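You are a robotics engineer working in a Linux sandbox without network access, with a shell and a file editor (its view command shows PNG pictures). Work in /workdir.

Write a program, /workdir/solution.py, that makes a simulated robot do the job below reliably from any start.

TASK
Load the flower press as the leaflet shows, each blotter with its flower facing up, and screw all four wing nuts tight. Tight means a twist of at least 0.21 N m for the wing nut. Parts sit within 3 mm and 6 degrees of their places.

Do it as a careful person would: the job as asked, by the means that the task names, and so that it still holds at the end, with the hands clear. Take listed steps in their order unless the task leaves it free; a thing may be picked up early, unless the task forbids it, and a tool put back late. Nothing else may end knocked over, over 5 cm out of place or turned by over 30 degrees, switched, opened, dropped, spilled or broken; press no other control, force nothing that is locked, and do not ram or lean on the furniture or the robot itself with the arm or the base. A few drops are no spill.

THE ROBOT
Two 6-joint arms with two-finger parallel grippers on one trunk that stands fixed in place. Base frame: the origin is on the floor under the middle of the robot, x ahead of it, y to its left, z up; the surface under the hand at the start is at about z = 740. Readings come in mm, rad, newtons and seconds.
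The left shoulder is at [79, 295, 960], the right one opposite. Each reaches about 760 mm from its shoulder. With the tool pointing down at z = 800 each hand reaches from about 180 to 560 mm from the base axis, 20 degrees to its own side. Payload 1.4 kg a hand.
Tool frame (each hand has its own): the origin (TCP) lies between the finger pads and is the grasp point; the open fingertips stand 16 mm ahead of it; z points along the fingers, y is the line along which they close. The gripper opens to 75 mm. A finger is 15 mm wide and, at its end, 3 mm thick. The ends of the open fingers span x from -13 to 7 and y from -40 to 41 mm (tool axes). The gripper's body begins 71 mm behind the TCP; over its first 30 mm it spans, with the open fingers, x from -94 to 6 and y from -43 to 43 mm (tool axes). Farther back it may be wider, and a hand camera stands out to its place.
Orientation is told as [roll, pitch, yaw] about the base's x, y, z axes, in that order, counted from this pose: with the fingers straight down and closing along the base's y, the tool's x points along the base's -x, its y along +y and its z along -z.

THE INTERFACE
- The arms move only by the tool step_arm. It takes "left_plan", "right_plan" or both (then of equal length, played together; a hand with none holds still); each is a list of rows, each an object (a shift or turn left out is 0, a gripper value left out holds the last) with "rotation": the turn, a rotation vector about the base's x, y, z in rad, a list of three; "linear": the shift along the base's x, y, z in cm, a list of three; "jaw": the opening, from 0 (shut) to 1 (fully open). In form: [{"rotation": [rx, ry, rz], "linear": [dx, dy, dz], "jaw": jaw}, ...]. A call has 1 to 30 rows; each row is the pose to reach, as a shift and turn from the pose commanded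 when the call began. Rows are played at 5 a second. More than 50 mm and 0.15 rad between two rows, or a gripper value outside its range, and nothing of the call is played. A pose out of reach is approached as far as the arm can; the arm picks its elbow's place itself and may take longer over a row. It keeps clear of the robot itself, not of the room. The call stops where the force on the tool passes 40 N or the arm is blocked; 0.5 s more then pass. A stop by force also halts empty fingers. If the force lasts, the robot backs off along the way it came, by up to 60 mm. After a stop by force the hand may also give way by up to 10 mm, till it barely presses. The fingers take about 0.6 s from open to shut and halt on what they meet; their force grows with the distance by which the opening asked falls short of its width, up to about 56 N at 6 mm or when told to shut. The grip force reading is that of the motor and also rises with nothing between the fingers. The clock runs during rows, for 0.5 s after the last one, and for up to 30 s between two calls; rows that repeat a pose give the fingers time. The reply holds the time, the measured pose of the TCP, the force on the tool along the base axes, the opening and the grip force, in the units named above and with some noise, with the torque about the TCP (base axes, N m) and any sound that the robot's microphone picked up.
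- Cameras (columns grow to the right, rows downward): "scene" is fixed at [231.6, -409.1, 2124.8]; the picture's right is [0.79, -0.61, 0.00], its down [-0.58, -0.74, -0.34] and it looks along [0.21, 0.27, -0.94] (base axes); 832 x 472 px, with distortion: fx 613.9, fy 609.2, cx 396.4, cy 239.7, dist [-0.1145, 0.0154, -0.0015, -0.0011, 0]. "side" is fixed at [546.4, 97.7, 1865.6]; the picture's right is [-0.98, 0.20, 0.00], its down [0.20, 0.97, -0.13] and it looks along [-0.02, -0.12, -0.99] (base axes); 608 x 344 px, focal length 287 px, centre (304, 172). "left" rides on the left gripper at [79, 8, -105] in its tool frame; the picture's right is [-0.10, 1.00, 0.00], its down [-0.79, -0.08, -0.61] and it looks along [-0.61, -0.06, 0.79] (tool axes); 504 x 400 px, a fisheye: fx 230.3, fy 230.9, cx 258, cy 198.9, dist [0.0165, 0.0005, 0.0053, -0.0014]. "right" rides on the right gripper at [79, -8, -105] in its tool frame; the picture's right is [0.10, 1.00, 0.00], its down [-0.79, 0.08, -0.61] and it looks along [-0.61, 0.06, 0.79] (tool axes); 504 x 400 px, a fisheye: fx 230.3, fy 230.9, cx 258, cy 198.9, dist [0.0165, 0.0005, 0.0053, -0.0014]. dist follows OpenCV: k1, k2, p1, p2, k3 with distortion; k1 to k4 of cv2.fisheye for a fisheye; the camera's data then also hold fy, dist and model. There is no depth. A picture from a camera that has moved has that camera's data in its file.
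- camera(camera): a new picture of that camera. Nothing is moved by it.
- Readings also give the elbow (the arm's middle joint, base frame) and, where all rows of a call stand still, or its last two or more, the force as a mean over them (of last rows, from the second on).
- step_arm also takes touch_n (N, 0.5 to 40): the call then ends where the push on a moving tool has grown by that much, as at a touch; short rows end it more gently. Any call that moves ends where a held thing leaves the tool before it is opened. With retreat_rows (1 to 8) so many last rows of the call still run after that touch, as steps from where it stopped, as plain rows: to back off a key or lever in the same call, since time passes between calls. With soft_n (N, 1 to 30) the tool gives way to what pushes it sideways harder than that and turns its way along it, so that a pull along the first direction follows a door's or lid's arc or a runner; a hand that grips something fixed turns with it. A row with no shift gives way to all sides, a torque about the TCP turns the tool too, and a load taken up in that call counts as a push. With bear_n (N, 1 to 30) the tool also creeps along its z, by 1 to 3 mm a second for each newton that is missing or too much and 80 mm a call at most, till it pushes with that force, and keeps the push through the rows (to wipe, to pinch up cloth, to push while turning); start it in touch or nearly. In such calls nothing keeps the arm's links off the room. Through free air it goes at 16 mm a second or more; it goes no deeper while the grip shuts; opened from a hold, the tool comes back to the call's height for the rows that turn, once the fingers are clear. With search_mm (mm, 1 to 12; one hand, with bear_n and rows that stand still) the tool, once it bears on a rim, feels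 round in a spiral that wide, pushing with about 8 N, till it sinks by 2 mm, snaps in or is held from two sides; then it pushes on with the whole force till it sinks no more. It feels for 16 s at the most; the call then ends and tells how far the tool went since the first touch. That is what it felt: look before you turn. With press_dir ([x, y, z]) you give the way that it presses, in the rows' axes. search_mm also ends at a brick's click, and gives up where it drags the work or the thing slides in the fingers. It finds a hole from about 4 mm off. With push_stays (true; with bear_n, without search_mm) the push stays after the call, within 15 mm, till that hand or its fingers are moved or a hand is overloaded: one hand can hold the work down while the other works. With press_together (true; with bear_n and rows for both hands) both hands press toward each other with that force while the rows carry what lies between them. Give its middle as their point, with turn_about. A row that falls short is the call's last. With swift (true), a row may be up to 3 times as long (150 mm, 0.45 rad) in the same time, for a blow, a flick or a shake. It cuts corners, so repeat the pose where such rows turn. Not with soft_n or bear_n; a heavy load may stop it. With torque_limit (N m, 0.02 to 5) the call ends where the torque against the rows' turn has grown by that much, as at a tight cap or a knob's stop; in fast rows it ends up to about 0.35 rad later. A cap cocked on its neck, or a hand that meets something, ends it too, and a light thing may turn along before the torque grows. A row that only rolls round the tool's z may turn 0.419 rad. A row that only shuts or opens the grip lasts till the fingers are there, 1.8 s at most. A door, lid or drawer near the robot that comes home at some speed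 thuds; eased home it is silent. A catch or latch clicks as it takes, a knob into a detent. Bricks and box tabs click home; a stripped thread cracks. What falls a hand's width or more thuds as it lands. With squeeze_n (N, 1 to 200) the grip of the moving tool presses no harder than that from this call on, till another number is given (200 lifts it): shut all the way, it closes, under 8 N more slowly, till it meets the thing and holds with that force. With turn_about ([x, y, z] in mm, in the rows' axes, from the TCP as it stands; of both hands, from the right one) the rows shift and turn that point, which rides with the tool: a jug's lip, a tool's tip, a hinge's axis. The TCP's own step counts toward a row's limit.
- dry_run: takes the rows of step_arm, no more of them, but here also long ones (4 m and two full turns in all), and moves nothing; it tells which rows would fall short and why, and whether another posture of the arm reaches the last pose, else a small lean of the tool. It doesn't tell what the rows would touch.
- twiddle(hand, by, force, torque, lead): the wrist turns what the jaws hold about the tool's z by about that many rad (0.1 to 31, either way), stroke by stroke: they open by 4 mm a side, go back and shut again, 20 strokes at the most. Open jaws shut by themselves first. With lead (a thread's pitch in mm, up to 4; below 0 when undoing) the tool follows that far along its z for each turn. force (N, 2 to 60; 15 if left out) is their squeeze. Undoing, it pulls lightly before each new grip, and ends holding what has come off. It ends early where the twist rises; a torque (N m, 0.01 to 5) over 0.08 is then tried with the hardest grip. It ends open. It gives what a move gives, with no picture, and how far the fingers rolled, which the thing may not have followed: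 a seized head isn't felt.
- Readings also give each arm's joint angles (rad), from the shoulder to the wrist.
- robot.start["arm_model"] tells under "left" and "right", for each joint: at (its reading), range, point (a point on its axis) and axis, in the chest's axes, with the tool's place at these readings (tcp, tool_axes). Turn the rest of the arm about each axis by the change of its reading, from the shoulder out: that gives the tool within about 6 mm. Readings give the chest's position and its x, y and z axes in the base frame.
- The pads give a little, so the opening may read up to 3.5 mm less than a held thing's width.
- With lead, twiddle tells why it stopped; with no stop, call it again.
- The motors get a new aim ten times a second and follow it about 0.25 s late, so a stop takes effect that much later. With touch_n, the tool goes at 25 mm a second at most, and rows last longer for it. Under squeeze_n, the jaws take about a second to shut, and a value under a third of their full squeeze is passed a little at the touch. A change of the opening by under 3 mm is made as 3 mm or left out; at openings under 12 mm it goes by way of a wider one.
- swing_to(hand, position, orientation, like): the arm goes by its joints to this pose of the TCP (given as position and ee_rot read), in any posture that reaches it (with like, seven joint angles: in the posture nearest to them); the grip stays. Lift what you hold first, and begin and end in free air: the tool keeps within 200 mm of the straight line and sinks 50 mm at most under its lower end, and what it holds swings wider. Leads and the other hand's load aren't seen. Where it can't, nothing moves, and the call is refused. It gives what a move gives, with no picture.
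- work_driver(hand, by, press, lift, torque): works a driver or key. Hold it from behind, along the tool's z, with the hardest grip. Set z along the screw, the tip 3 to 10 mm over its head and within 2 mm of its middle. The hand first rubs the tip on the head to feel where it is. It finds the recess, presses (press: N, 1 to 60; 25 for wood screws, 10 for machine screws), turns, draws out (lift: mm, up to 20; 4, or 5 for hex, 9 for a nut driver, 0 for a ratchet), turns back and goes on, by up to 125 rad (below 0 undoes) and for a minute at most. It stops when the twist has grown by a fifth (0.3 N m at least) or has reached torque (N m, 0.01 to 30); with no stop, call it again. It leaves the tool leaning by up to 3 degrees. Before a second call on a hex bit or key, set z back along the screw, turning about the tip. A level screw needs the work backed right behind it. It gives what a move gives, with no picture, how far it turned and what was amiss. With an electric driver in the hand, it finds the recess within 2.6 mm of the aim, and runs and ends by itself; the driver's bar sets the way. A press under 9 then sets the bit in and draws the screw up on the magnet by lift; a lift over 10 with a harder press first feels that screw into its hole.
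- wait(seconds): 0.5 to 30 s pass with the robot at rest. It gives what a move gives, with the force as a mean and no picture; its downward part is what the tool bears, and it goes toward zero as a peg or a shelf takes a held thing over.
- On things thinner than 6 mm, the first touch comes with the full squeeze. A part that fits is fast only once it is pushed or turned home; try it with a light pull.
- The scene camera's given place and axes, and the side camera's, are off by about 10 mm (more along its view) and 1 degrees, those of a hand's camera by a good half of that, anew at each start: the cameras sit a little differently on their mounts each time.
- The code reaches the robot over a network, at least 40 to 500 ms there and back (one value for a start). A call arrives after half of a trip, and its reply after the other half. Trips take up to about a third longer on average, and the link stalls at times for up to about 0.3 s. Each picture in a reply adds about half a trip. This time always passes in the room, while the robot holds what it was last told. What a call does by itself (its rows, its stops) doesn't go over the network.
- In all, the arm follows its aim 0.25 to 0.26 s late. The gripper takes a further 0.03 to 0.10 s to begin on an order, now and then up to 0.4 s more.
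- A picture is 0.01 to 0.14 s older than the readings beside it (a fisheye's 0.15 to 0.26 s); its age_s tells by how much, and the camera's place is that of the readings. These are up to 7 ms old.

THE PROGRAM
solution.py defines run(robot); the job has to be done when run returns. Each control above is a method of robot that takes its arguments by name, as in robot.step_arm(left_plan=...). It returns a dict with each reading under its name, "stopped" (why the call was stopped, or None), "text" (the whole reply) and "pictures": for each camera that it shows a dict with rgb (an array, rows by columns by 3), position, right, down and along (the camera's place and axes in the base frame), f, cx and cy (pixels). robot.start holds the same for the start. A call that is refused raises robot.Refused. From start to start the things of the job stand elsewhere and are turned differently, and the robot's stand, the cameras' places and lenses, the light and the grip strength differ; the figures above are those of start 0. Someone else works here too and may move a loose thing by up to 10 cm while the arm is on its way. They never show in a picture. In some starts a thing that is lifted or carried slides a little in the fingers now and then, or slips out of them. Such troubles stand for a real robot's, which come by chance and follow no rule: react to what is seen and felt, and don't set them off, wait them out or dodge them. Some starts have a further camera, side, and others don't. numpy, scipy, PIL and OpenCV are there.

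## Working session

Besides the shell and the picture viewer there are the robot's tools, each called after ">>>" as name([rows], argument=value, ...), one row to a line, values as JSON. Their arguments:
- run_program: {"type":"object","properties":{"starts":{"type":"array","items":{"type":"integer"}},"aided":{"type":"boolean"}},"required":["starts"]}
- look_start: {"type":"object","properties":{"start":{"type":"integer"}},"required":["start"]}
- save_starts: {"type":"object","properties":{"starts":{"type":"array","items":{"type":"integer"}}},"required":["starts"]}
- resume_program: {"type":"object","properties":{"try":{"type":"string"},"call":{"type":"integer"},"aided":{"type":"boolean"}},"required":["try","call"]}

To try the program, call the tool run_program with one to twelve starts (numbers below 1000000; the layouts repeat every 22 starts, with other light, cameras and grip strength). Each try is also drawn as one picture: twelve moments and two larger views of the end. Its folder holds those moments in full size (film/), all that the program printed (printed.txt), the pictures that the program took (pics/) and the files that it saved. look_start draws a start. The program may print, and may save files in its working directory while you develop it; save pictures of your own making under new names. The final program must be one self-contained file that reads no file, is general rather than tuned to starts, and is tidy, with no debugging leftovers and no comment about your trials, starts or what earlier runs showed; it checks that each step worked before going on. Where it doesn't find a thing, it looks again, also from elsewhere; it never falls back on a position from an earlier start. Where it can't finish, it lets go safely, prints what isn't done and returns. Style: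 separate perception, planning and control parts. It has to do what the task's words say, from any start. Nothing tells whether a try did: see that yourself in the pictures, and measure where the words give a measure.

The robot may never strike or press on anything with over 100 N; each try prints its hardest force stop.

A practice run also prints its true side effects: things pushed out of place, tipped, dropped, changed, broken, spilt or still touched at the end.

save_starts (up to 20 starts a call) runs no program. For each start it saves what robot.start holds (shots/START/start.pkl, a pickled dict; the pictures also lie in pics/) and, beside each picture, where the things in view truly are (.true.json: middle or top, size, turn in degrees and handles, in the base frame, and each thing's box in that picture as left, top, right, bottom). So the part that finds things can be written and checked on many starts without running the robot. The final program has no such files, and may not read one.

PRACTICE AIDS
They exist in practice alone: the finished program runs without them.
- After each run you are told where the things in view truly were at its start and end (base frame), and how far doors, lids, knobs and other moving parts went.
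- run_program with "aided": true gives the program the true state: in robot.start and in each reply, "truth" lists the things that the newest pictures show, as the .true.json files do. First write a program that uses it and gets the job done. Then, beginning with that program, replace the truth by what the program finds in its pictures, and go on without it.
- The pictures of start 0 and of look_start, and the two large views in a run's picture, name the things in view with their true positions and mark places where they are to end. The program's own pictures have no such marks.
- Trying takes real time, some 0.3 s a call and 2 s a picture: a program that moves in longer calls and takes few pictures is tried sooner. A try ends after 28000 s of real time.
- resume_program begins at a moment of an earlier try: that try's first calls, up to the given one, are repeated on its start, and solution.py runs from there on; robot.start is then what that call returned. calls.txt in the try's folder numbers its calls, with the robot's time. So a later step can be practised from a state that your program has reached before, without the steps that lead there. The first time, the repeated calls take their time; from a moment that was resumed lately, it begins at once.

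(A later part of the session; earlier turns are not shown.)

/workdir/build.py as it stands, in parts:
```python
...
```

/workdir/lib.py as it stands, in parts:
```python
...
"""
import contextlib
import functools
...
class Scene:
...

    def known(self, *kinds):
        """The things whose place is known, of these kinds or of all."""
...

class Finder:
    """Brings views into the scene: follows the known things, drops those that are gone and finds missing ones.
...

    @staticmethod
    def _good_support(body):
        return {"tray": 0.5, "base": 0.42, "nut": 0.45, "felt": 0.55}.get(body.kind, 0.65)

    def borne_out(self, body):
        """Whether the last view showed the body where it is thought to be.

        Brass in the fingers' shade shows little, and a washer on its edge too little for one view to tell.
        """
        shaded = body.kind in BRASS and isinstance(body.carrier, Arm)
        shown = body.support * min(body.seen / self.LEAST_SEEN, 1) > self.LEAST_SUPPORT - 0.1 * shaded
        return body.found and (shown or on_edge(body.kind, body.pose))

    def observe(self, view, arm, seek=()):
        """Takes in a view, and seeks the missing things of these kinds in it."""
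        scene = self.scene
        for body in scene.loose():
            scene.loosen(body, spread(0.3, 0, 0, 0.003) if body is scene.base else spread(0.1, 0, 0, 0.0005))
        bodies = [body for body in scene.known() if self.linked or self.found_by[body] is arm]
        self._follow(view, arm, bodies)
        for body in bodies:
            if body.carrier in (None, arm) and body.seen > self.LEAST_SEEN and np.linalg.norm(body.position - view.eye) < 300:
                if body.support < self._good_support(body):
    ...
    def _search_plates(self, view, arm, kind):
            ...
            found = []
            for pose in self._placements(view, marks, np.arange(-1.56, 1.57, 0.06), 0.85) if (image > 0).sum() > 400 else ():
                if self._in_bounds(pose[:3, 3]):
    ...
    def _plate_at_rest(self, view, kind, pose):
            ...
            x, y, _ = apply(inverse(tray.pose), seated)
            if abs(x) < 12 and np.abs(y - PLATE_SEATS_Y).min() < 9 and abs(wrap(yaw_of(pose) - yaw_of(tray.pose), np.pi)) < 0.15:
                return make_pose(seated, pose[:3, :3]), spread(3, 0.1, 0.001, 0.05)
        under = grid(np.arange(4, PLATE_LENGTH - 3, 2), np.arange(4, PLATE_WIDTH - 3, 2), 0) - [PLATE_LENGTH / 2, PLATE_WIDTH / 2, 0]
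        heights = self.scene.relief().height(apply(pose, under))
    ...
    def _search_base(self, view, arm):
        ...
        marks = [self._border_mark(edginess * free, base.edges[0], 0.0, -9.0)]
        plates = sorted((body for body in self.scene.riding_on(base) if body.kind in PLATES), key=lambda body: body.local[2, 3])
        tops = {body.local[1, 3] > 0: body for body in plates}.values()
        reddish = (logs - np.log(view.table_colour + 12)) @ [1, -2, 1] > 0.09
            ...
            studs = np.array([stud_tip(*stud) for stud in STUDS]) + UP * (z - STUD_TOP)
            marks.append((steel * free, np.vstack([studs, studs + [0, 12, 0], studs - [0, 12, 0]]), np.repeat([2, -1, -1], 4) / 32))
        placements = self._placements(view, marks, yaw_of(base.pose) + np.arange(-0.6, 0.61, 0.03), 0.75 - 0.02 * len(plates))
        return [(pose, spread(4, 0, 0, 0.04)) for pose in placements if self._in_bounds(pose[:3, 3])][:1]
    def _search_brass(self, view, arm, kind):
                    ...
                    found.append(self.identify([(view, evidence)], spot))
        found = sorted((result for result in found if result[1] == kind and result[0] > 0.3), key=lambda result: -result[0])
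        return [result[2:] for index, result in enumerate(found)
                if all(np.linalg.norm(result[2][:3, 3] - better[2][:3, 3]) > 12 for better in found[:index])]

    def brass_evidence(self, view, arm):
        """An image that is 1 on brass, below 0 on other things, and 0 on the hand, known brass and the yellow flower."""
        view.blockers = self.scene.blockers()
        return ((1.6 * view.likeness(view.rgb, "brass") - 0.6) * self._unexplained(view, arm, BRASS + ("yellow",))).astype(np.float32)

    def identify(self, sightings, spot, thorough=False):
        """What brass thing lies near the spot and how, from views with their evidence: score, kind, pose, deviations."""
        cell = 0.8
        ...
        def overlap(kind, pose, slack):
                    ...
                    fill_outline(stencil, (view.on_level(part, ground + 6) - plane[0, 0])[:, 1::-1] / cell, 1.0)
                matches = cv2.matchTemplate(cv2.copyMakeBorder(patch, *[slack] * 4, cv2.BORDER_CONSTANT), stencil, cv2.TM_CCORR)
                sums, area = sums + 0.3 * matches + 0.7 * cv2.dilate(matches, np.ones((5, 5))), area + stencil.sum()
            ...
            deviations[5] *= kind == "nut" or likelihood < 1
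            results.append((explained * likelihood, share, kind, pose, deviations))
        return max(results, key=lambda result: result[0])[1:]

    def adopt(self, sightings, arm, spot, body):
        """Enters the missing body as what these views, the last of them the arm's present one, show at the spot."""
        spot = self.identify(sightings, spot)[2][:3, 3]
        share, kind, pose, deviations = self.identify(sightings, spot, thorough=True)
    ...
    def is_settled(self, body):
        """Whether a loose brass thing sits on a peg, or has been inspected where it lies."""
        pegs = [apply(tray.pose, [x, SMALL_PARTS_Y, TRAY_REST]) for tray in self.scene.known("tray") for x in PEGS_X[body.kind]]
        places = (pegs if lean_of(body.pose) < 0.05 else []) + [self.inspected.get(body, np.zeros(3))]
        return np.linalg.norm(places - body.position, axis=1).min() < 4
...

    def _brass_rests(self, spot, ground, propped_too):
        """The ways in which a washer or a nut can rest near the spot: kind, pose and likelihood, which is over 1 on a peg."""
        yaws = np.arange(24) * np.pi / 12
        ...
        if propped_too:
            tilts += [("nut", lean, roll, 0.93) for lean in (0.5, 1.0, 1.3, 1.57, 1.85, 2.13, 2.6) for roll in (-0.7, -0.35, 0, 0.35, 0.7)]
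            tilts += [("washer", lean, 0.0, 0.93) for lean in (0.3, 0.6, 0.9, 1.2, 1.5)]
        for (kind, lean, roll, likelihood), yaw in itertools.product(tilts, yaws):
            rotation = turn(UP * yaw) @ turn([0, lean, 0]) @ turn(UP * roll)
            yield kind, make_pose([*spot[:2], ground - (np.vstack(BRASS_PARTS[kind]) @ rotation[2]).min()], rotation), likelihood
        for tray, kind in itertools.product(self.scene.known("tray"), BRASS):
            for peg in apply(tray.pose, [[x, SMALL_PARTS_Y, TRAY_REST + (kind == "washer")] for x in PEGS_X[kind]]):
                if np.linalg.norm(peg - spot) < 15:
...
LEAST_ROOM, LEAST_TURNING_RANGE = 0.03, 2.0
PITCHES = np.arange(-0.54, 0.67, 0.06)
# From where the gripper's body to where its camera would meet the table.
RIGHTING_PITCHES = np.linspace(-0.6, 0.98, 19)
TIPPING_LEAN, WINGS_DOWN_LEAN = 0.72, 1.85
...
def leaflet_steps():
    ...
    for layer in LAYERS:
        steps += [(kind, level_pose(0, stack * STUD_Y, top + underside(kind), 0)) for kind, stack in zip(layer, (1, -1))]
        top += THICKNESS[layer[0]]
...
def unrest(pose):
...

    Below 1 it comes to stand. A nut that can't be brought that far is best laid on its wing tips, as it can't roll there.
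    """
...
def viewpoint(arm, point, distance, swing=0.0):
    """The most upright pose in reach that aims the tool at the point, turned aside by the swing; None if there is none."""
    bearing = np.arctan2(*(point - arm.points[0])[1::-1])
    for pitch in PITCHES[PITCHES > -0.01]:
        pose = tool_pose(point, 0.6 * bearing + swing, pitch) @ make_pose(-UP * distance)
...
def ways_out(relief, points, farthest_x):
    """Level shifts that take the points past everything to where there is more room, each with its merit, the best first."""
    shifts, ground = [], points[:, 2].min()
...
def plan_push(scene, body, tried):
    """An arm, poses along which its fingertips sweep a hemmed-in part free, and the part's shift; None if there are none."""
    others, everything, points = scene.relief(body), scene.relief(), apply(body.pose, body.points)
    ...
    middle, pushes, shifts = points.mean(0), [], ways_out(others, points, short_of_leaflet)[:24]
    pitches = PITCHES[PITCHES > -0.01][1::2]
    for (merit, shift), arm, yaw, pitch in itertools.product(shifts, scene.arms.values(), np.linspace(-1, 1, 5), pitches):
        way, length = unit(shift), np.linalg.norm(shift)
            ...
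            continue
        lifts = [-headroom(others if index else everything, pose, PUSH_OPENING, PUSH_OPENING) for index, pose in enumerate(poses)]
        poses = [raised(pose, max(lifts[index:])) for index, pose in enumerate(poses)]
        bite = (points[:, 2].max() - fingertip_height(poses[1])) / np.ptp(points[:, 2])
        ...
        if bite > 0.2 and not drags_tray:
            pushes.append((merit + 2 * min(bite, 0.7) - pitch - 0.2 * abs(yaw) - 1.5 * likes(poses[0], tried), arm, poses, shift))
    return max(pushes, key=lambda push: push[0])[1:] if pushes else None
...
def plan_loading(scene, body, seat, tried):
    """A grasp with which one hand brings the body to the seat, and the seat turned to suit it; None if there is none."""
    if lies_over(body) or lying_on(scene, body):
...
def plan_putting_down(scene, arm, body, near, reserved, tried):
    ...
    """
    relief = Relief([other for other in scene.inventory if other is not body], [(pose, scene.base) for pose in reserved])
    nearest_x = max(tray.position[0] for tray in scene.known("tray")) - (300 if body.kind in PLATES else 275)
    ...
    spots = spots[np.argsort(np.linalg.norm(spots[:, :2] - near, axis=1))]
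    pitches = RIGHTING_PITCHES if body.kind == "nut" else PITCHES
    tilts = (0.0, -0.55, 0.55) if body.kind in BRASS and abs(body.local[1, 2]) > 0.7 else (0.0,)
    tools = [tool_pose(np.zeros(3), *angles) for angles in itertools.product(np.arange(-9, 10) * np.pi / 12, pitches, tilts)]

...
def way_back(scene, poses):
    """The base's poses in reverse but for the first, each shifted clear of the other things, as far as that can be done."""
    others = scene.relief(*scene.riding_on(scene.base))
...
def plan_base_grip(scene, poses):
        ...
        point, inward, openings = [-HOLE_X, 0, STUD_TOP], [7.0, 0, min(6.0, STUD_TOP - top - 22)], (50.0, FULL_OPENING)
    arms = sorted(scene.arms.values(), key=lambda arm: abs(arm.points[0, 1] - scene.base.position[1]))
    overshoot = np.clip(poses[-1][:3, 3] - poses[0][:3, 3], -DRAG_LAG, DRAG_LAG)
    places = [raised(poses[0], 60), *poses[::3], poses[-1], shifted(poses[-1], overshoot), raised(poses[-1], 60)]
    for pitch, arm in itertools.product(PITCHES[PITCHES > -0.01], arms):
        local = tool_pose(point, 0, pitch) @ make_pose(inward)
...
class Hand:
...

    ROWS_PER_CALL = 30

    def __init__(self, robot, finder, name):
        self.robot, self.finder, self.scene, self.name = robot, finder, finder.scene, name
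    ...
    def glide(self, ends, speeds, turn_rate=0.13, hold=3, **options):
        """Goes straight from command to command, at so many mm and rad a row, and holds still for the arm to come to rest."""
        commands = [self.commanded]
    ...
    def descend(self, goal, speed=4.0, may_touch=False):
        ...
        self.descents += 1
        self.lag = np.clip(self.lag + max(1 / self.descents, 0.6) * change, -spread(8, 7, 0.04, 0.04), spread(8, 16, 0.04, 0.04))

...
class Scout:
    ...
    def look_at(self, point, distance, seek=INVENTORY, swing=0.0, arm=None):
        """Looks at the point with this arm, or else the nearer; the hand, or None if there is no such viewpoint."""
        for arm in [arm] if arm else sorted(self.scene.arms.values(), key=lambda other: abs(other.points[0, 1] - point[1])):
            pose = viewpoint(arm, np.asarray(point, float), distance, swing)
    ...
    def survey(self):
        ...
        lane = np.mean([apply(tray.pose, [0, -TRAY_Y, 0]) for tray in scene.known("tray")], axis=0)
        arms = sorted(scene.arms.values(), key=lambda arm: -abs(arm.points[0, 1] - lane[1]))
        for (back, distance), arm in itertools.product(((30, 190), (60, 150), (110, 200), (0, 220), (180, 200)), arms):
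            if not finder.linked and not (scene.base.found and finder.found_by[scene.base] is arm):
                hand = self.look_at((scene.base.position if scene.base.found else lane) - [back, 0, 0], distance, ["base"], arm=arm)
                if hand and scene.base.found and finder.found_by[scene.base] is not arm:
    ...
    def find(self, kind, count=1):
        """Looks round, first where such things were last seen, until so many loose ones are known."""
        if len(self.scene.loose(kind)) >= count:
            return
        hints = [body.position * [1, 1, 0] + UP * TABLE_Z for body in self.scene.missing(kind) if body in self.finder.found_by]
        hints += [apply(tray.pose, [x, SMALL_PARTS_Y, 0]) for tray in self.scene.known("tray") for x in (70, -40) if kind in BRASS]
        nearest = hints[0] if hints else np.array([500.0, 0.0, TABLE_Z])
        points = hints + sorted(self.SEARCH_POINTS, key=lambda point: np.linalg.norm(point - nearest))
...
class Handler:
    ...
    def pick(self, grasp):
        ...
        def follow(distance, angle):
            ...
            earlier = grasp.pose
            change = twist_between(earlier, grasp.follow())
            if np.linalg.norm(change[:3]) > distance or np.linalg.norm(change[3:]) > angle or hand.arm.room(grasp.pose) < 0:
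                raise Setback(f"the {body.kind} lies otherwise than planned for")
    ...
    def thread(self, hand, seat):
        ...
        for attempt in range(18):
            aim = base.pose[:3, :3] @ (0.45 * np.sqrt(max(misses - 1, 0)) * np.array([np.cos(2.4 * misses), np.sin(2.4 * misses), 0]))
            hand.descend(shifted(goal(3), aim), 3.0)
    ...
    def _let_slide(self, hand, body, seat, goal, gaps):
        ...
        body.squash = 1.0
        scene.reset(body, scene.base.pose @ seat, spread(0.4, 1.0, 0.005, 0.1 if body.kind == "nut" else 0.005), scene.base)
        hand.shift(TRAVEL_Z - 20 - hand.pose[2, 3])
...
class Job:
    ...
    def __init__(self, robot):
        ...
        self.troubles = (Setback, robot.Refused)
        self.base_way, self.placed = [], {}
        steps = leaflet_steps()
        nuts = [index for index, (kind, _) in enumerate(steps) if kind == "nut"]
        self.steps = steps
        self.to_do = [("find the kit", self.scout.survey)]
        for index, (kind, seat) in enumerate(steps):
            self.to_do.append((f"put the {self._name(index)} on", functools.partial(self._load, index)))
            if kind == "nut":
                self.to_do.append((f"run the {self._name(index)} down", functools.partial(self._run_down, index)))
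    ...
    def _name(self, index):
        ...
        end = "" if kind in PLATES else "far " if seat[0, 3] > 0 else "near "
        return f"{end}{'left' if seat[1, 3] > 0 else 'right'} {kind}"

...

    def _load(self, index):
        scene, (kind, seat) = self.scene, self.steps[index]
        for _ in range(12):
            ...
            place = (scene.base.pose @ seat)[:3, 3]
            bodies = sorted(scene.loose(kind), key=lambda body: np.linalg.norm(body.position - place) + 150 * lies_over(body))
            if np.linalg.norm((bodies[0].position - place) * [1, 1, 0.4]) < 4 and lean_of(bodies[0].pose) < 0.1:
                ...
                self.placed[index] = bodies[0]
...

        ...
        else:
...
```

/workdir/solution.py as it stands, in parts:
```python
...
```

```bash
cd /workdir && cat > /tmp/e.py <<'E'
import ed
S=ed.sub
S('p0','''"""A tool whose fingers point down and by the pitch forward, and close along a line that is level but for the tilt."""''','''"""A tool that points down and by the pitch forward, and closes along a line that is level but for the tilt."""''')
S('p0','''    cv2.fillConvexPoly(image, cv2.convexHull(np.round(np.clip(points, -4000, 4000) * 16).astype(np.int32)), value, shift=4)''','''    sixteenths = np.round(np.clip(points, -4000, 4000) * 16).astype(np.int32)
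    cv2.fillConvexPoly(image, cv2.convexHull(sixteenths), value, shift=4)''')
S('p1','''# The table stands between two walls. Hands and joints go so far beyond a tray's middle, or the robot's while that isn't known.''','''# The table stands between two walls. The arms go so far beyond a tray's middle, or the robot's until that is known.''')
S('p1','''        parts = [apply(pose, part) for pose, body in [*((body.pose, body) for body in bodies), *elsewhere] for part in body.parts]''','''        things = [(body.pose, body) for body in bodies] + list(elsewhere)
        parts = [apply(pose, part) for pose, body in things for part in body.parts]''')
S('p1','''            self._widened[within] = cv2.dilate(self.heights, cv2.getStructuringElement(cv2.MORPH_ELLIPSE, (2 * within + 1,) * 2))''','''            disc = cv2.getStructuringElement(cv2.MORPH_ELLIPSE, (2 * within + 1,) * 2)
            self._widened[within] = cv2.dilate(self.heights, disc)''')
S('p1','''PLATES = ("felt", "board", "yellow", "pink", "purple", "blue")''','''BLOTTERS = ("yellow", "pink", "purple", "blue")
PLATES = ("felt", "board") + BLOTTERS''')
S('p2','''        return np.exp(-0.5 * ((hue / 0.11) ** 2 + (brightness / np.where(brightness < 0, shade, 0.4)) ** 2) / tolerance ** 2)''','''        distance = np.hypot(hue / 0.11, brightness / np.where(brightness < 0, shade, 0.4))
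        return np.exp(-0.5 * (distance / tolerance) ** 2)''')
S('p2','''            near = free & (np.all((origin > hull[0, 0]) & (origin < hull[0, 1])) | (first_hits(origin, local, hull) < reach))''','''            inside = np.all((origin > hull[0, 0]) & (origin < hull[0, 1]))
            near = free & (inside | (first_hits(origin, local, hull) < reach))''')
S('p2','''"""How large steps in colour are. Round brass, which may be as dark as what lies behind it, the hue counts most."""''','''"""How large steps in colour are. Brass may be as dark as what lies behind it, so its hue counts most."""''')
S('p2','''            guesses = np.linalg.solve(weighted @ motion + np.eye(motion.shape[1]), weighted @ targets[..., None])[..., 0]''','''            information = weighted @ motion + np.eye(motion.shape[1])
            guesses = np.linalg.solve(information, weighted @ targets[..., None])[..., 0]''')
S('p2','''        inner = side * opening / 2
        for x, y, sense in ((back, inner + 0 * levels, -side), (FINGER_FRONT + 0 * levels, inner + side * thickness, side)):''','''        inner, front = np.full(len(levels), side * opening / 2), np.full(len(levels), FINGER_FRONT)
        for x, y, sense in ((back, inner, -side), (front, inner + side * thickness, side)):''')
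S('p3_','''    EXPECTED = np.array([[0] * 6, [0, 0.6e-3, 1e-3, 5e-3, 2e-3, 0], [-1.7e-3, -0.3e-3, 0.2e-3, 0.2e-3, -0.3e-3, -0.5e-3],
                         [0, 0, 0, 0, -0.012, 0], [0] * 6, [0] * 6], float)
    DEVIATION = np.array([[0.012, 0.02, 0.015, 0.05, 0.035, 0.05], [1e-5, 1e-3, 1e-3, 3e-3, 3e-3, 1e-5],
                          [0.6e-3, 0.3e-3, 0.3e-3, 0.3e-3, 0.5e-3, 0.4e-3], [9, 9, 9, 0.005, 0.012, 0.005],
                          [1.5, 1.5, 2.0, 0.006, 0.006, 0.006], [1.8, 1.8, 1.2, 0.004, 0.004, 0.003]])''','''    EXPECTED = np.array([[0, 0, 0, 0, 0, 0],
                         [0, 0.6e-3, 1e-3, 5e-3, 2e-3, 0],
                         [-1.7e-3, -0.3e-3, 0.2e-3, 0.2e-3, -0.3e-3, -0.5e-3],
                         [0, 0, 0, 0, -0.012, 0],
                         [0, 0, 0, 0, 0, 0],
                         [0, 0, 0, 0, 0, 0]])
    DEVIATION = np.array([[0.012, 0.02, 0.015, 0.05, 0.035, 0.05],
                          [1e-5, 1e-3, 1e-3, 3e-3, 3e-3, 1e-5],
                          [0.6e-3, 0.3e-3, 0.3e-3, 0.3e-3, 0.5e-3, 0.4e-3],
                          [9, 9, 9, 0.005, 0.012, 0.005],
                          [1.5, 1.5, 2.0, 0.006, 0.006, 0.006],
                          [1.8, 1.8, 1.2, 0.004, 0.004, 0.003]])''')
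S('p3_','''        body.freedom = np.maximum(deviations, spread(4, 4, 0.12, 0.08) if isinstance(carrier, Arm) else spread(4, 0, 0, 0.05))''','''        least_freedom = spread(4, 4, 0.12, 0.08) if isinstance(carrier, Arm) else spread(4, 0, 0, 0.05)
        body.freedom = np.maximum(deviations, least_freedom)''')
S('p3_','''        gain = self.covariance @ rows.T @ np.linalg.inv(rows @ self.covariance @ rows.T + np.diag(np.square(deviations)))''','''        noise = np.diag(np.square(deviations))
        gain = self.covariance @ rows.T @ np.linalg.inv(rows @ self.covariance @ rows.T + noise)''')
S('p3b','''            if body.carrier in (None, arm) and body.seen > self.LEAST_SEEN and np.linalg.norm(body.position - view.eye) < 300:''','''            in_sight = body.seen > self.LEAST_SEEN and np.linalg.norm(body.position - view.eye) < 300
            if in_sight and body.carrier in (None, arm):''')
S('p3b','''        return self.scene.absorb(view, arm, self.scene.riding_on(body), least_support) >= least_support and self.borne_out(body)''','''        support = self.scene.absorb(view, arm, self.scene.riding_on(body), least_support)
        return support >= least_support and self.borne_out(body)''')
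S('p3b','''            options += [(swung(body.pose, pinch, arm.pose[:3, 1] * angle), body.freedom / 2) for angle in (-0.8, -0.4, 0.4, 0.8)]''','''            options += [(swung(body.pose, pinch, arm.pose[:3, 1] * angle), body.freedom / 2)
                        for angle in (-0.8, -0.4, 0.4, 0.8)]''')
S('p3b','''        for level in (TRAY_REST, 30.0''','''        if (image > 0).sum() < 400:
            return []
        for level in (TRAY_REST, 30.0''')
S('p3b''','''0.06), 0.85) if (image > 0).sum() > 400 else ():''','''0.06), 0.85):''') if 0 else S('p3b','''0.06), 0.85) if (image > 0).sum() > 400 else ():''','''0.06), 0.85):''')
E
sed -i '$d' /tmp/e.py; cat >> /tmp/e.py <<'E'
S('p3b','''0.06), 0.85) if (image > 0).sum() > 400 else ():''','''0.06), 0.85):''')
S('p3b','''            if abs(x) < 12 and np.abs(y - PLATE_SEATS_Y).min() < 9 and abs(wrap(yaw_of(pose) - yaw_of(tray.pose), np.pi)) < 0.15:''','''            askew = abs(wrap(yaw_of(pose) - yaw_of(tray.pose), np.pi))
            if abs(x) < 12 and np.abs(y - PLATE_SEATS_Y).min() < 9 and askew < 0.15:''')
S('p3b','''        under = grid(np.arange(4, PLATE_LENGTH - 3, 2), np.arange(4, PLATE_WIDTH - 3, 2), 0) - [PLATE_LENGTH / 2, PLATE_WIDTH / 2, 0]''','''        under = grid(*(np.arange(4, size - 3, 2) - size / 2 for size in (PLATE_LENGTH, PLATE_WIDTH)), 0)''')
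S('p3b','''        plates = sorted((body for body in self.scene.riding_on(base) if body.kind in PLATES), key=lambda body: body.local[2, 3])
        tops = {body.local[1, 3] > 0: body for body in plates}.values()''','''        plates = [body for body in self.scene.riding_on(base) if body.kind in PLATES]
        tops = {body.local[1, 3] > 0: body for body in sorted(plates, key=lambda body: body.local[2, 3])}.values()''')
S('p3b','''            marks.append((steel * free, np.vstack([studs, studs + [0, 12, 0], studs - [0, 12, 0]]), np.repeat([2, -1, -1], 4) / 32))
        placements = self._placements(view, marks, yaw_of(base.pose) + np.arange(-0.6, 0.61, 0.03), 0.75 - 0.02 * len(plates))''','''            on_and_beside = np.vstack([studs, studs + [0, 12, 0], studs - [0, 12, 0]])
            marks.append((steel * free, on_and_beside, np.repeat([2, -1, -1], 4) / 32))
        yaws = yaw_of(base.pose) + np.arange(-0.6, 0.61, 0.03)
        placements = self._placements(view, marks, yaws, 0.75 - 0.02 * len(plates))''')
S('p3b','''        found = sorted((result for result in found if result[1] == kind and result[0] > 0.3), key=lambda result: -result[0])
        return [result[2:] for index, result in enumerate(found)
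                if all(np.linalg.norm(result[2][:3, 3] - better[2][:3, 3]) > 12 for better in found[:index])]''','''        found = sorted((one for one in found if one.kind == kind and one.share > 0.3), key=lambda one: -one.share)
        return [(one.pose, one.deviations) for index, one in enumerate(found)
                if all(np.linalg.norm(one.pose[:3, 3] - better.pose[:3, 3]) > 12 for better in found[:index])]''')
S('p3b','''class Finder:''','''BrassGuess = collections.namedtuple("BrassGuess", "share kind pose deviations")


class Finder:''')
S('p0','''import contextlib''','''import collections
import contextlib''')
S('p3b','''"""An image that is 1 on brass, below 0 on other things, and 0 on the hand, known brass and the yellow flower."""''','''"""An image that is 1 on brass, 0 on the hand, known brass and the yellow flower, and below 0 elsewhere."""''')
S('p3b','''        return ((1.6 * view.likeness(view.rgb, "brass") - 0.6) * self._unexplained(view, arm, BRASS + ("yellow",))).astype(np.float32)''','''        free = self._unexplained(view, arm, BRASS + ("yellow",))
        return ((1.6 * view.likeness(view.rgb, "brass") - 0.6) * free).astype(np.float32)''')
S('p3b','''"""What brass thing lies near the spot and how, from views with their evidence: score, kind, pose, deviations."""''','''"""The best guess at what brass thing lies near the spot and how, from views with their evidence."""''')
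S('p3b','''                matches = cv2.matchTemplate(cv2.copyMakeBorder(patch, *[slack] * 4, cv2.BORDER_CONSTANT), stencil, cv2.TM_CCORR)''','''                matches = cv2.matchTemplate(np.pad(patch, slack), stencil, cv2.TM_CCORR)''')
S('p3b','''            results.append((explained * likelihood, share, kind, pose, deviations))
        return max(results, key=lambda result: result[0])[1:]''','''            results.append((explained * likelihood, BrassGuess(share, kind, pose, deviations)))
        return max(results, key=lambda result: result[0])[1]''')
S('p3b','''self.identify(sightings, spot)[2][:3, 3]''','''self.identify(sightings, spot).pose[:3, 3]''')
S('p3b','''        pegs = [apply(tray.pose, [x, SMALL_PARTS_Y, TRAY_REST]) for tray in self.scene.known("tray") for x in PEGS_X[body.kind]]
        places = (pegs if lean_of(body.pose) < 0.05 else []) + [self.inspected.get(body, np.zeros(3))]''','''        places = (self._pegs(body.kind) if lean_of(body.pose) < 0.05 else []) + [self.inspected.get(body, np.zeros(3))]''')
S('p3b','''    def _brass_rests(self, spot, ground, propped_too):
        """The ways in which a washer or a nut can rest near the spot: kind, pose and likelihood, which is over 1 on a peg."""''','''    @staticmethod
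    def shows_flower(view, blotter):
        """Whether the blotter's upper face is patterned rather than of one hue."""
        face = apply(blotter.pose, grid(np.arange(-46, 47, 2.0), np.arange(-16, 17, 2.0), 2.5).reshape(-1, 3))
        pixels = view.project(face[view.unhidden(face)])
        if len(pixels) < 50:
            return False
        logs = np.log(np.maximum(view.sample(pixels[None], cv2.GaussianBlur(view.rgb, (0, 0), 1.0))[0], 0) + 12)
        hues = logs - logs.mean(1, keepdims=True)
        return np.percentile(np.linalg.norm(hues - np.median(hues, 0), axis=1), 93) > 0.1

    def _pegs(self, kind):
        """Where washers or nuts lie when they are on their pegs in the trays."""
        return [apply(tray.pose, [x, SMALL_PARTS_Y, TRAY_REST + (kind == "washer")])
                for tray in self.scene.known("tray") for x in PEGS_X[kind]]

    def _brass_rests(self, spot, ground, propped_too):
        """The ways in which brass things can rest near the spot: kind, pose and likelihood, over 1 on a peg."""''')
S('p3b','''            tilts += [("nut", lean, roll, 0.93) for lean in (0.5, 1.0, 1.3, 1.57, 1.85, 2.13, 2.6) for roll in (-0.7, -0.35, 0, 0.35, 0.7)]''','''            tilts += [("nut", lean, roll, 0.93)
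                      for lean in (0.5, 1.0, 1.3, 1.57, 1.85, 2.13, 2.6) for roll in (-0.7, -0.35, 0, 0.35, 0.7)]''')
S('p3b','''            yield kind, make_pose([*spot[:2], ground - (np.vstack(BRASS_PARTS[kind]) @ rotation[2]).min()], rotation), likelihood
        for tray, kind in itertools.product(self.scene.known("tray"), BRASS):
            for peg in apply(tray.pose, [[x, SMALL_PARTS_Y, TRAY_REST + (kind == "washer")] for x in PEGS_X[kind]]):''','''            height = ground - (np.vstack(BRASS_PARTS[kind]) @ rotation[2]).min()
            yield kind, make_pose([*spot[:2], height], rotation), likelihood
        for kind in BRASS:
            for peg in self._pegs(kind):''')
S('p4','''        steps += [(kind, level_pose(0, stack * STUD_Y, top + underside(kind), 0)) for kind, stack in zip(layer, (1, -1))]''','''        steps += [(kind, level_pose(0, y, top + underside(kind), 0)) for kind, y in zip(layer, (STUD_Y, -STUD_Y))]''')
S('p4','''A nut that can't be brought that far is best laid on its wing tips, as it can't roll there.''','''A nut that doesn't is best laid on its wing tips, as it can't roll there.''')
S('p4','''"""The most upright pose in reach that aims the tool at the point, turned aside by the swing; None if there is none."""''','''"""The most upright pose in reach that aims the tool at the point, turned aside by the swing, or None."""''')
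S('p4','''"""Level shifts that take the points past everything to where there is more room, each with its merit, the best first."""''','''"""Free level shifts that take the points to where there is more room, each after its merit, the best first."""''')
S('p4','''"""An arm, poses along which its fingertips sweep a hemmed-in part free, and the part's shift; None if there are none."""''','''"""An arm, poses along which its fingertips sweep a hemmed-in part free, and the part's shift, or None."""''')
S('p4','''    pitches = PITCHES[PITCHES > -0.01][1::2]
    for (merit, shift), arm, yaw, pitch in itertools.product(shifts, scene.arms.values(), np.linspace(-1, 1, 5), pitches):''','''    yaws, pitches = np.linspace(-1, 1, 5), FORWARD_PITCHES[1::2]
    for (merit, shift), arm, yaw, pitch in itertools.product(shifts, scene.arms.values(), yaws, pitches):''')
S('p4','''    for pitch in PITCHES[PITCHES > -0.01]:''','''    for pitch in FORWARD_PITCHES:''')
S('p4','''itertools.product(PITCHES[PITCHES > -0.01], arms)''','''itertools.product(FORWARD_PITCHES, arms)''')
S('p4','''PITCHES = np.arange(-0.54, 0.67, 0.06)
''','''PITCHES = np.arange(-0.54, 0.67, 0.06)
FORWARD_PITCHES = PITCHES[PITCHES > -0.01]
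''')
S('p4','''        lifts = [-headroom(others if index else everything, pose, PUSH_OPENING, PUSH_OPENING) for index, pose in enumerate(poses)]''','''        lifts = [-headroom(others if index else everything, pose, PUSH_OPENING, PUSH_OPENING)
                 for index, pose in enumerate(poses)]''')
S('p4','''            pushes.append((merit + 2 * min(bite, 0.7) - pitch - 0.2 * abs(yaw) - 1.5 * likes(poses[0], tried), arm, poses, shift))''','''            ease = 2 * min(bite, 0.7) - pitch - 0.2 * abs(yaw) - 1.5 * likes(poses[0], tried)
            pushes.append((merit + ease, arm, poses, shift))''')
S('p4','''"""A grasp with which one hand brings the body to the seat, and the seat turned to suit it; None if there is none."""''','''"""A grasp with which one hand brings the body to the seat, and the seat turned to suit it, or None."""''')
S('p4','''    relief = Relief([other for other in scene.inventory if other is not body], [(pose, scene.base) for pose in reserved])''','''    others = [other for other in scene.inventory if other is not body]
    relief = Relief(others, [(pose, scene.base) for pose in reserved])''')
S('p4','''    pitches = RIGHTING_PITCHES if body.kind == "nut" else PITCHES
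''','''    yaws, pitches = np.arange(-9, 10) * np.pi / 12, RIGHTING_PITCHES if body.kind == "nut" else PITCHES
''')
S('p4','''itertools.product(np.arange(-9, 10) * np.pi / 12, pitches, tilts)]''','''itertools.product(yaws, pitches, tilts)]''')
S('p4','''"""The base's poses in reverse but for the first, each shifted clear of the other things, as far as that can be done."""''','''"""The base's poses in reverse but for the first, as far as each can be shifted clear of the other things."""''')
S('p5','''"""Goes straight from command to command, at so many mm and rad a row, and holds still for the arm to come to rest."""''','''"""Goes straight from command to command, at so many mm and rad a row, and lets the arm come to rest."""''')
S('p5','''-spread(8, 7, 0.04, 0.04), spread(8, 16, 0.04, 0.04))''','''*self.LAG_LIMITS)''')
S('p5','''    ROWS_PER_CALL = 30
''','''    ROWS_PER_CALL = 30
    LAG_LIMITS = -spread(8, 7, 0.04, 0.04), spread(8, 16, 0.04, 0.04)
''')
S('p6','''        for arm in [arm] if arm else sorted(self.scene.arms.values(), key=lambda other: abs(other.points[0, 1] - point[1])):''','''        for arm in [arm] if arm else self.scene.arms_near(point):''')
S('p3_','''    def known(self, *kinds):''','''    def arms_near(self, point):
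        """The arms, first the one on the point's side."""
        return sorted(self.arms.values(), key=lambda arm: abs(arm.points[0, 1] - point[1]))

    def known(self, *kinds):''')
S('p4','''    arms = sorted(scene.arms.values(), key=lambda arm: abs(arm.points[0, 1] - scene.base.position[1]))
''','')
S('p4','''itertools.product(FORWARD_PITCHES, arms)''','''itertools.product(FORWARD_PITCHES, scene.arms_near(scene.base.position))''')
S('p6','''        arms = sorted(scene.arms.values(), key=lambda arm: -abs(arm.points[0, 1] - lane[1]))
''','''        arms = scene.arms_near(lane)[::-1]
''')
S('p6','''                hand = self.look_at((scene.base.position if scene.base.found else lane) - [back, 0, 0], distance, ["base"], arm=arm)''','''                point = (scene.base.position if scene.base.found else lane) - [back, 0, 0]
                hand = self.look_at(point, distance, ["base"], arm=arm)''')
S('p6','''        if len(self.scene.loose(kind)) >= count:
            return
        hints = [body.position * [1, 1, 0] + UP * TABLE_Z for body in self.scene.missing(kind) if body in self.finder.found_by]
        hints += [apply(tray.pose, [x, SMALL_PARTS_Y, 0]) for tray in self.scene.known("tray") for x in (70, -40) if kind in BRASS]
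''','''        scene = self.scene
        if len(scene.loose(kind)) >= count:
            return
        hints = [np.r_[body.position[:2], TABLE_Z] for body in scene.missing(kind) if body in self.finder.found_by]
        if kind in BRASS:
            hints += [apply(tray.pose, [x, SMALL_PARTS_Y, 0]) for tray in scene.known("tray") for x in (70, -40)]
''')
S('p6','''            if len(self.scene.loose(kind)) >= count:''','''            if len(scene.loose(kind)) >= count:''')
S('p6','''            change = twist_between(earlier, grasp.follow())
            if np.linalg.norm(change[:3]) > distance or np.linalg.norm(change[3:]) > angle or hand.arm.room(grasp.pose) < 0:''','''            shift, swing = np.linalg.norm(twist_between(earlier, grasp.follow()).reshape(2, 3), axis=1)
            if shift > distance or swing > angle or hand.arm.room(grasp.pose) < 0:''')
S('p6','''            aim = base.pose[:3, :3] @ (0.45 * np.sqrt(max(misses - 1, 0)) * np.array([np.cos(2.4 * misses), np.sin(2.4 * misses), 0]))''','''            aim = 0.45 * np.sqrt(max(misses - 1, 0)) * turn(UP * 2.4 * misses)[:, 0]''')
S('p6','''        scene.reset(body, scene.base.pose @ seat, spread(0.4, 1.0, 0.005, 0.1 if body.kind == "nut" else 0.005), scene.base)''','''        deviations = spread(0.4, 1.0, 0.005, 0.1 if body.kind == "nut" else 0.005)
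        scene.reset(body, scene.base.pose @ seat, deviations, scene.base)''')
S('p7','''        self.base_way, self.placed = [], {}
        steps = leaflet_steps()
        nuts = [index for index, (kind, _) in enumerate(steps) if kind == "nut"]
        self.steps = steps
        self.to_do = [("find the kit", self.scout.survey)]
        for index, (kind, seat) in enumerate(steps):
            self.to_do.append((f"put the {self._name(index)} on", functools.partial(self._load, index)))
            if kind == "nut":''','''        self.steps, self.base_way, self.placed, self.flaws = leaflet_steps(), [], {}, []
        nuts = [index for index, (kind, _) in enumerate(self.steps) if kind == "nut"]
        self.to_do = [("find the kit", self.scout.survey)]
        for index in range(len(self.steps)):
            self.to_do.append((f"put the {self._name(index)} on", functools.partial(self._load, index)))
            if index in nuts:''')
S('p7','''        return f"{end}{'left' if seat[1, 3] > 0 else 'right'} {kind}"''','''        return f"{kind} blotter" if kind in BLOTTERS else f"{end}{'left' if seat[1, 3] > 0 else 'right'} {kind}"''')
S('p7','''            bodies = sorted(scene.loose(kind), key=lambda body: np.linalg.norm(body.position - place) + 150 * lies_over(body))
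            if np.linalg.norm((bodies[0].position - place) * [1, 1, 0.4]) < 4 and lean_of(bodies[0].pose) < 0.1:
                place[2] = max(place[2], bodies[0].position[2] * (kind == "nut"))
                scene.reset(bodies[0], make_pose(place, bodies[0].pose[:3, :3]), spread(0.5, 2, 0.005, 0.01), scene.base)
                self.placed[index] = bodies[0]
                return
            if kind in BRASS and not self.finder.is_settled(bodies[0]):
                self.scout.inspect(bodies[0])
                continue
            plan = next(filter(None, (plan_loading(scene, body, seat, self.handler.tried) for body in bodies[:4 if kind in PLATES else 1])), None)
            if plan is None:
                self._set_aside(bodies[0])
                continue
            grasp, turned_seat = plan
            self.handler.pick(grasp)
            self.handler.thread(self.crew.call(grasp.arm), turned_seat)
            self.placed[index] = grasp.body
            return
''','''            first, *others = sorted(scene.loose(kind),
                                    key=lambda body: np.linalg.norm(body.position - place) + 150 * lies_over(body))
            if np.linalg.norm((first.position - place) * [1, 1, 0.4]) < 4 and lean_of(first.pose) < 0.1:
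                place[2] = max(place[2], first.position[2] * (kind == "nut"))
                scene.reset(first, make_pose(place, first.pose[:3, :3]), spread(0.5, 2, 0.005, 0.01), scene.base)
                self.placed[index] = first
                return
            if kind in BRASS and not self.finder.is_settled(first):
                self.scout.inspect(first)
                continue
            for body in [first] + (others if kind in PLATES else []):
                plan = plan_loading(scene, body, seat, self.handler.tried)
                if plan:
                    return self._put_on(index, *plan)
            self._set_aside(first)
''')
S('p7','''    def _load(self, index):
''','''    def _put_on(self, index, grasp, seat):
        hand = self.crew.call(grasp.arm)
        self.handler.pick(grasp)
        self.handler.thread(hand, seat)
        self.placed[index] = grasp.body
        if grasp.body.kind in BLOTTERS and not self.finder.shows_flower(hand.view, grasp.body):
            self.flaws.append(f"turn the {self._name(index)} so that its flower shows")

    def _load(self, index):
        """Puts a part of the step's kind on, unless one is seen there. One that lies badly is first laid anew."""
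''')
S('p7','''        if self.to_do:
            print("Not done: " + "; ".join(title for title, _ in self.to_do) + ".")''','''        left_over = self.flaws + [title for title, _ in self.to_do]
        if left_over:
            print(f"Not done: {'; '.join(left_over)}.")''')
E
cat ed.py; PYTHONPATH=. python /tmp/e.py && python build.py && python -c "import lib" && awk 'length>120 {print FILENAME":"FNR": "$0}' src/p*.py; cat > u6.py <<'E'
from off import *
import re
R={}
_p=np.percentile
for r in sys.argv[1:]:
    L=open(rundir(r)+'/trace.txt').read().split('\n')
    for i,l in enumerate(L):
        m=re.search(r'PICK (yellow) (\[.*?\])',l)
        if m:
            n=[int(k.split()[0][1:]) for k in L[i:] if ' look ' in k and 'confirm' in k][0]
            sc,fd,arm,view=before(r,n); fd.observe(view,arm); b=sc.known(m[1])[0]
            np.percentile=lambda *a:(print('%.2f'%_p(*a),end=' '),_p(*a))[1]
            print(fd.shows_flower(view,b),end='; '); np.percentile=_p
E
OMP_NUM_THREADS=1 python u6.py 036_start{137,138,139,140,142,149,143,144,150,151,153,152}
```

```text
def sub(f,a,b):
    f=[g for g in __import__('glob').glob('/workdir/src/*.py') if g.split('/')[-1].split('_')[0]==f][0] if len(f)<4 else f
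    s=open(f).read(); assert s.count(a)==1,(f,a[:70],s.count(a)); open(f,'w').write(s.replace(a,b))Traceback (most recent call last):
  File "/tmp/e.py", line 23, in <module>
    S('p3_','''    EXPECTED = np.array([[0] * 6, [0, 0.6e-3, 1e-3, 5e-3, 2e-3, 0], [-1.7e-3, -0.3e-3, 0.2e-3, 0.2e-3, -0.3e-3, -0.5e-3],
    ~^^^^^^^^^^^^^^^^^^^^^^^^^^^^^^^^^^^^^^^^^^^^^^^^^^^^^^^^^^^^^^^^^^^^^^^^^^^^^^^^^^^^^^^^^^^^^^^^^^^^^^^^^^^^^^^^^^^^^^^^^^^^^^^^^^^
                             [0, 0, 0, 0, -0.012, 0], [0] * 6, [0] * 6], float)
                             ^^^^^^^^^^^^^^^^^^^^^^^^^^^^^^^^^^^^^^^^^^^^^^^^^^
    ...<12 lines>...
                              [1.5, 1.5, 2.0, 0.006, 0.006, 0.006],
                              ^^^^^^^^^^^^^^^^^^^^^^^^^^^^^^^^^^^^^
                              [1.8, 1.8, 1.2, 0.004, 0.004, 0.003]])''')
                              ^^^^^^^^^^^^^^^^^^^^^^^^^^^^^^^^^^^^^^^^^^
  File "/workdir/ed.py", line 2, in sub
    f=[g for g in __import__('glob').glob('/workdir/src/*.py') if g.split('/')[-1].split('_')[0]==f][0] if len(f)<4 else f
      ~~~~~~~~~~~~~~~~~~~~~~~~~~~~~~~~~~~~~~~~~~~~~~~~~~~~~~~~~~~~~~~~~~~~~~~~~~~~~~~~~~~~~~~~~~~~~~^^^
IndexError: list index out of range
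Traceback (most recent call last):
  File "/workdir/u6.py", line 13, in <module>
    print(fd.shows_flower(view,b),end='; '); np.percentile=_p
          ^^^^^^^^^^^^^^^
AttributeError: 'Finder' object has no attribute 'shows_flower'
```

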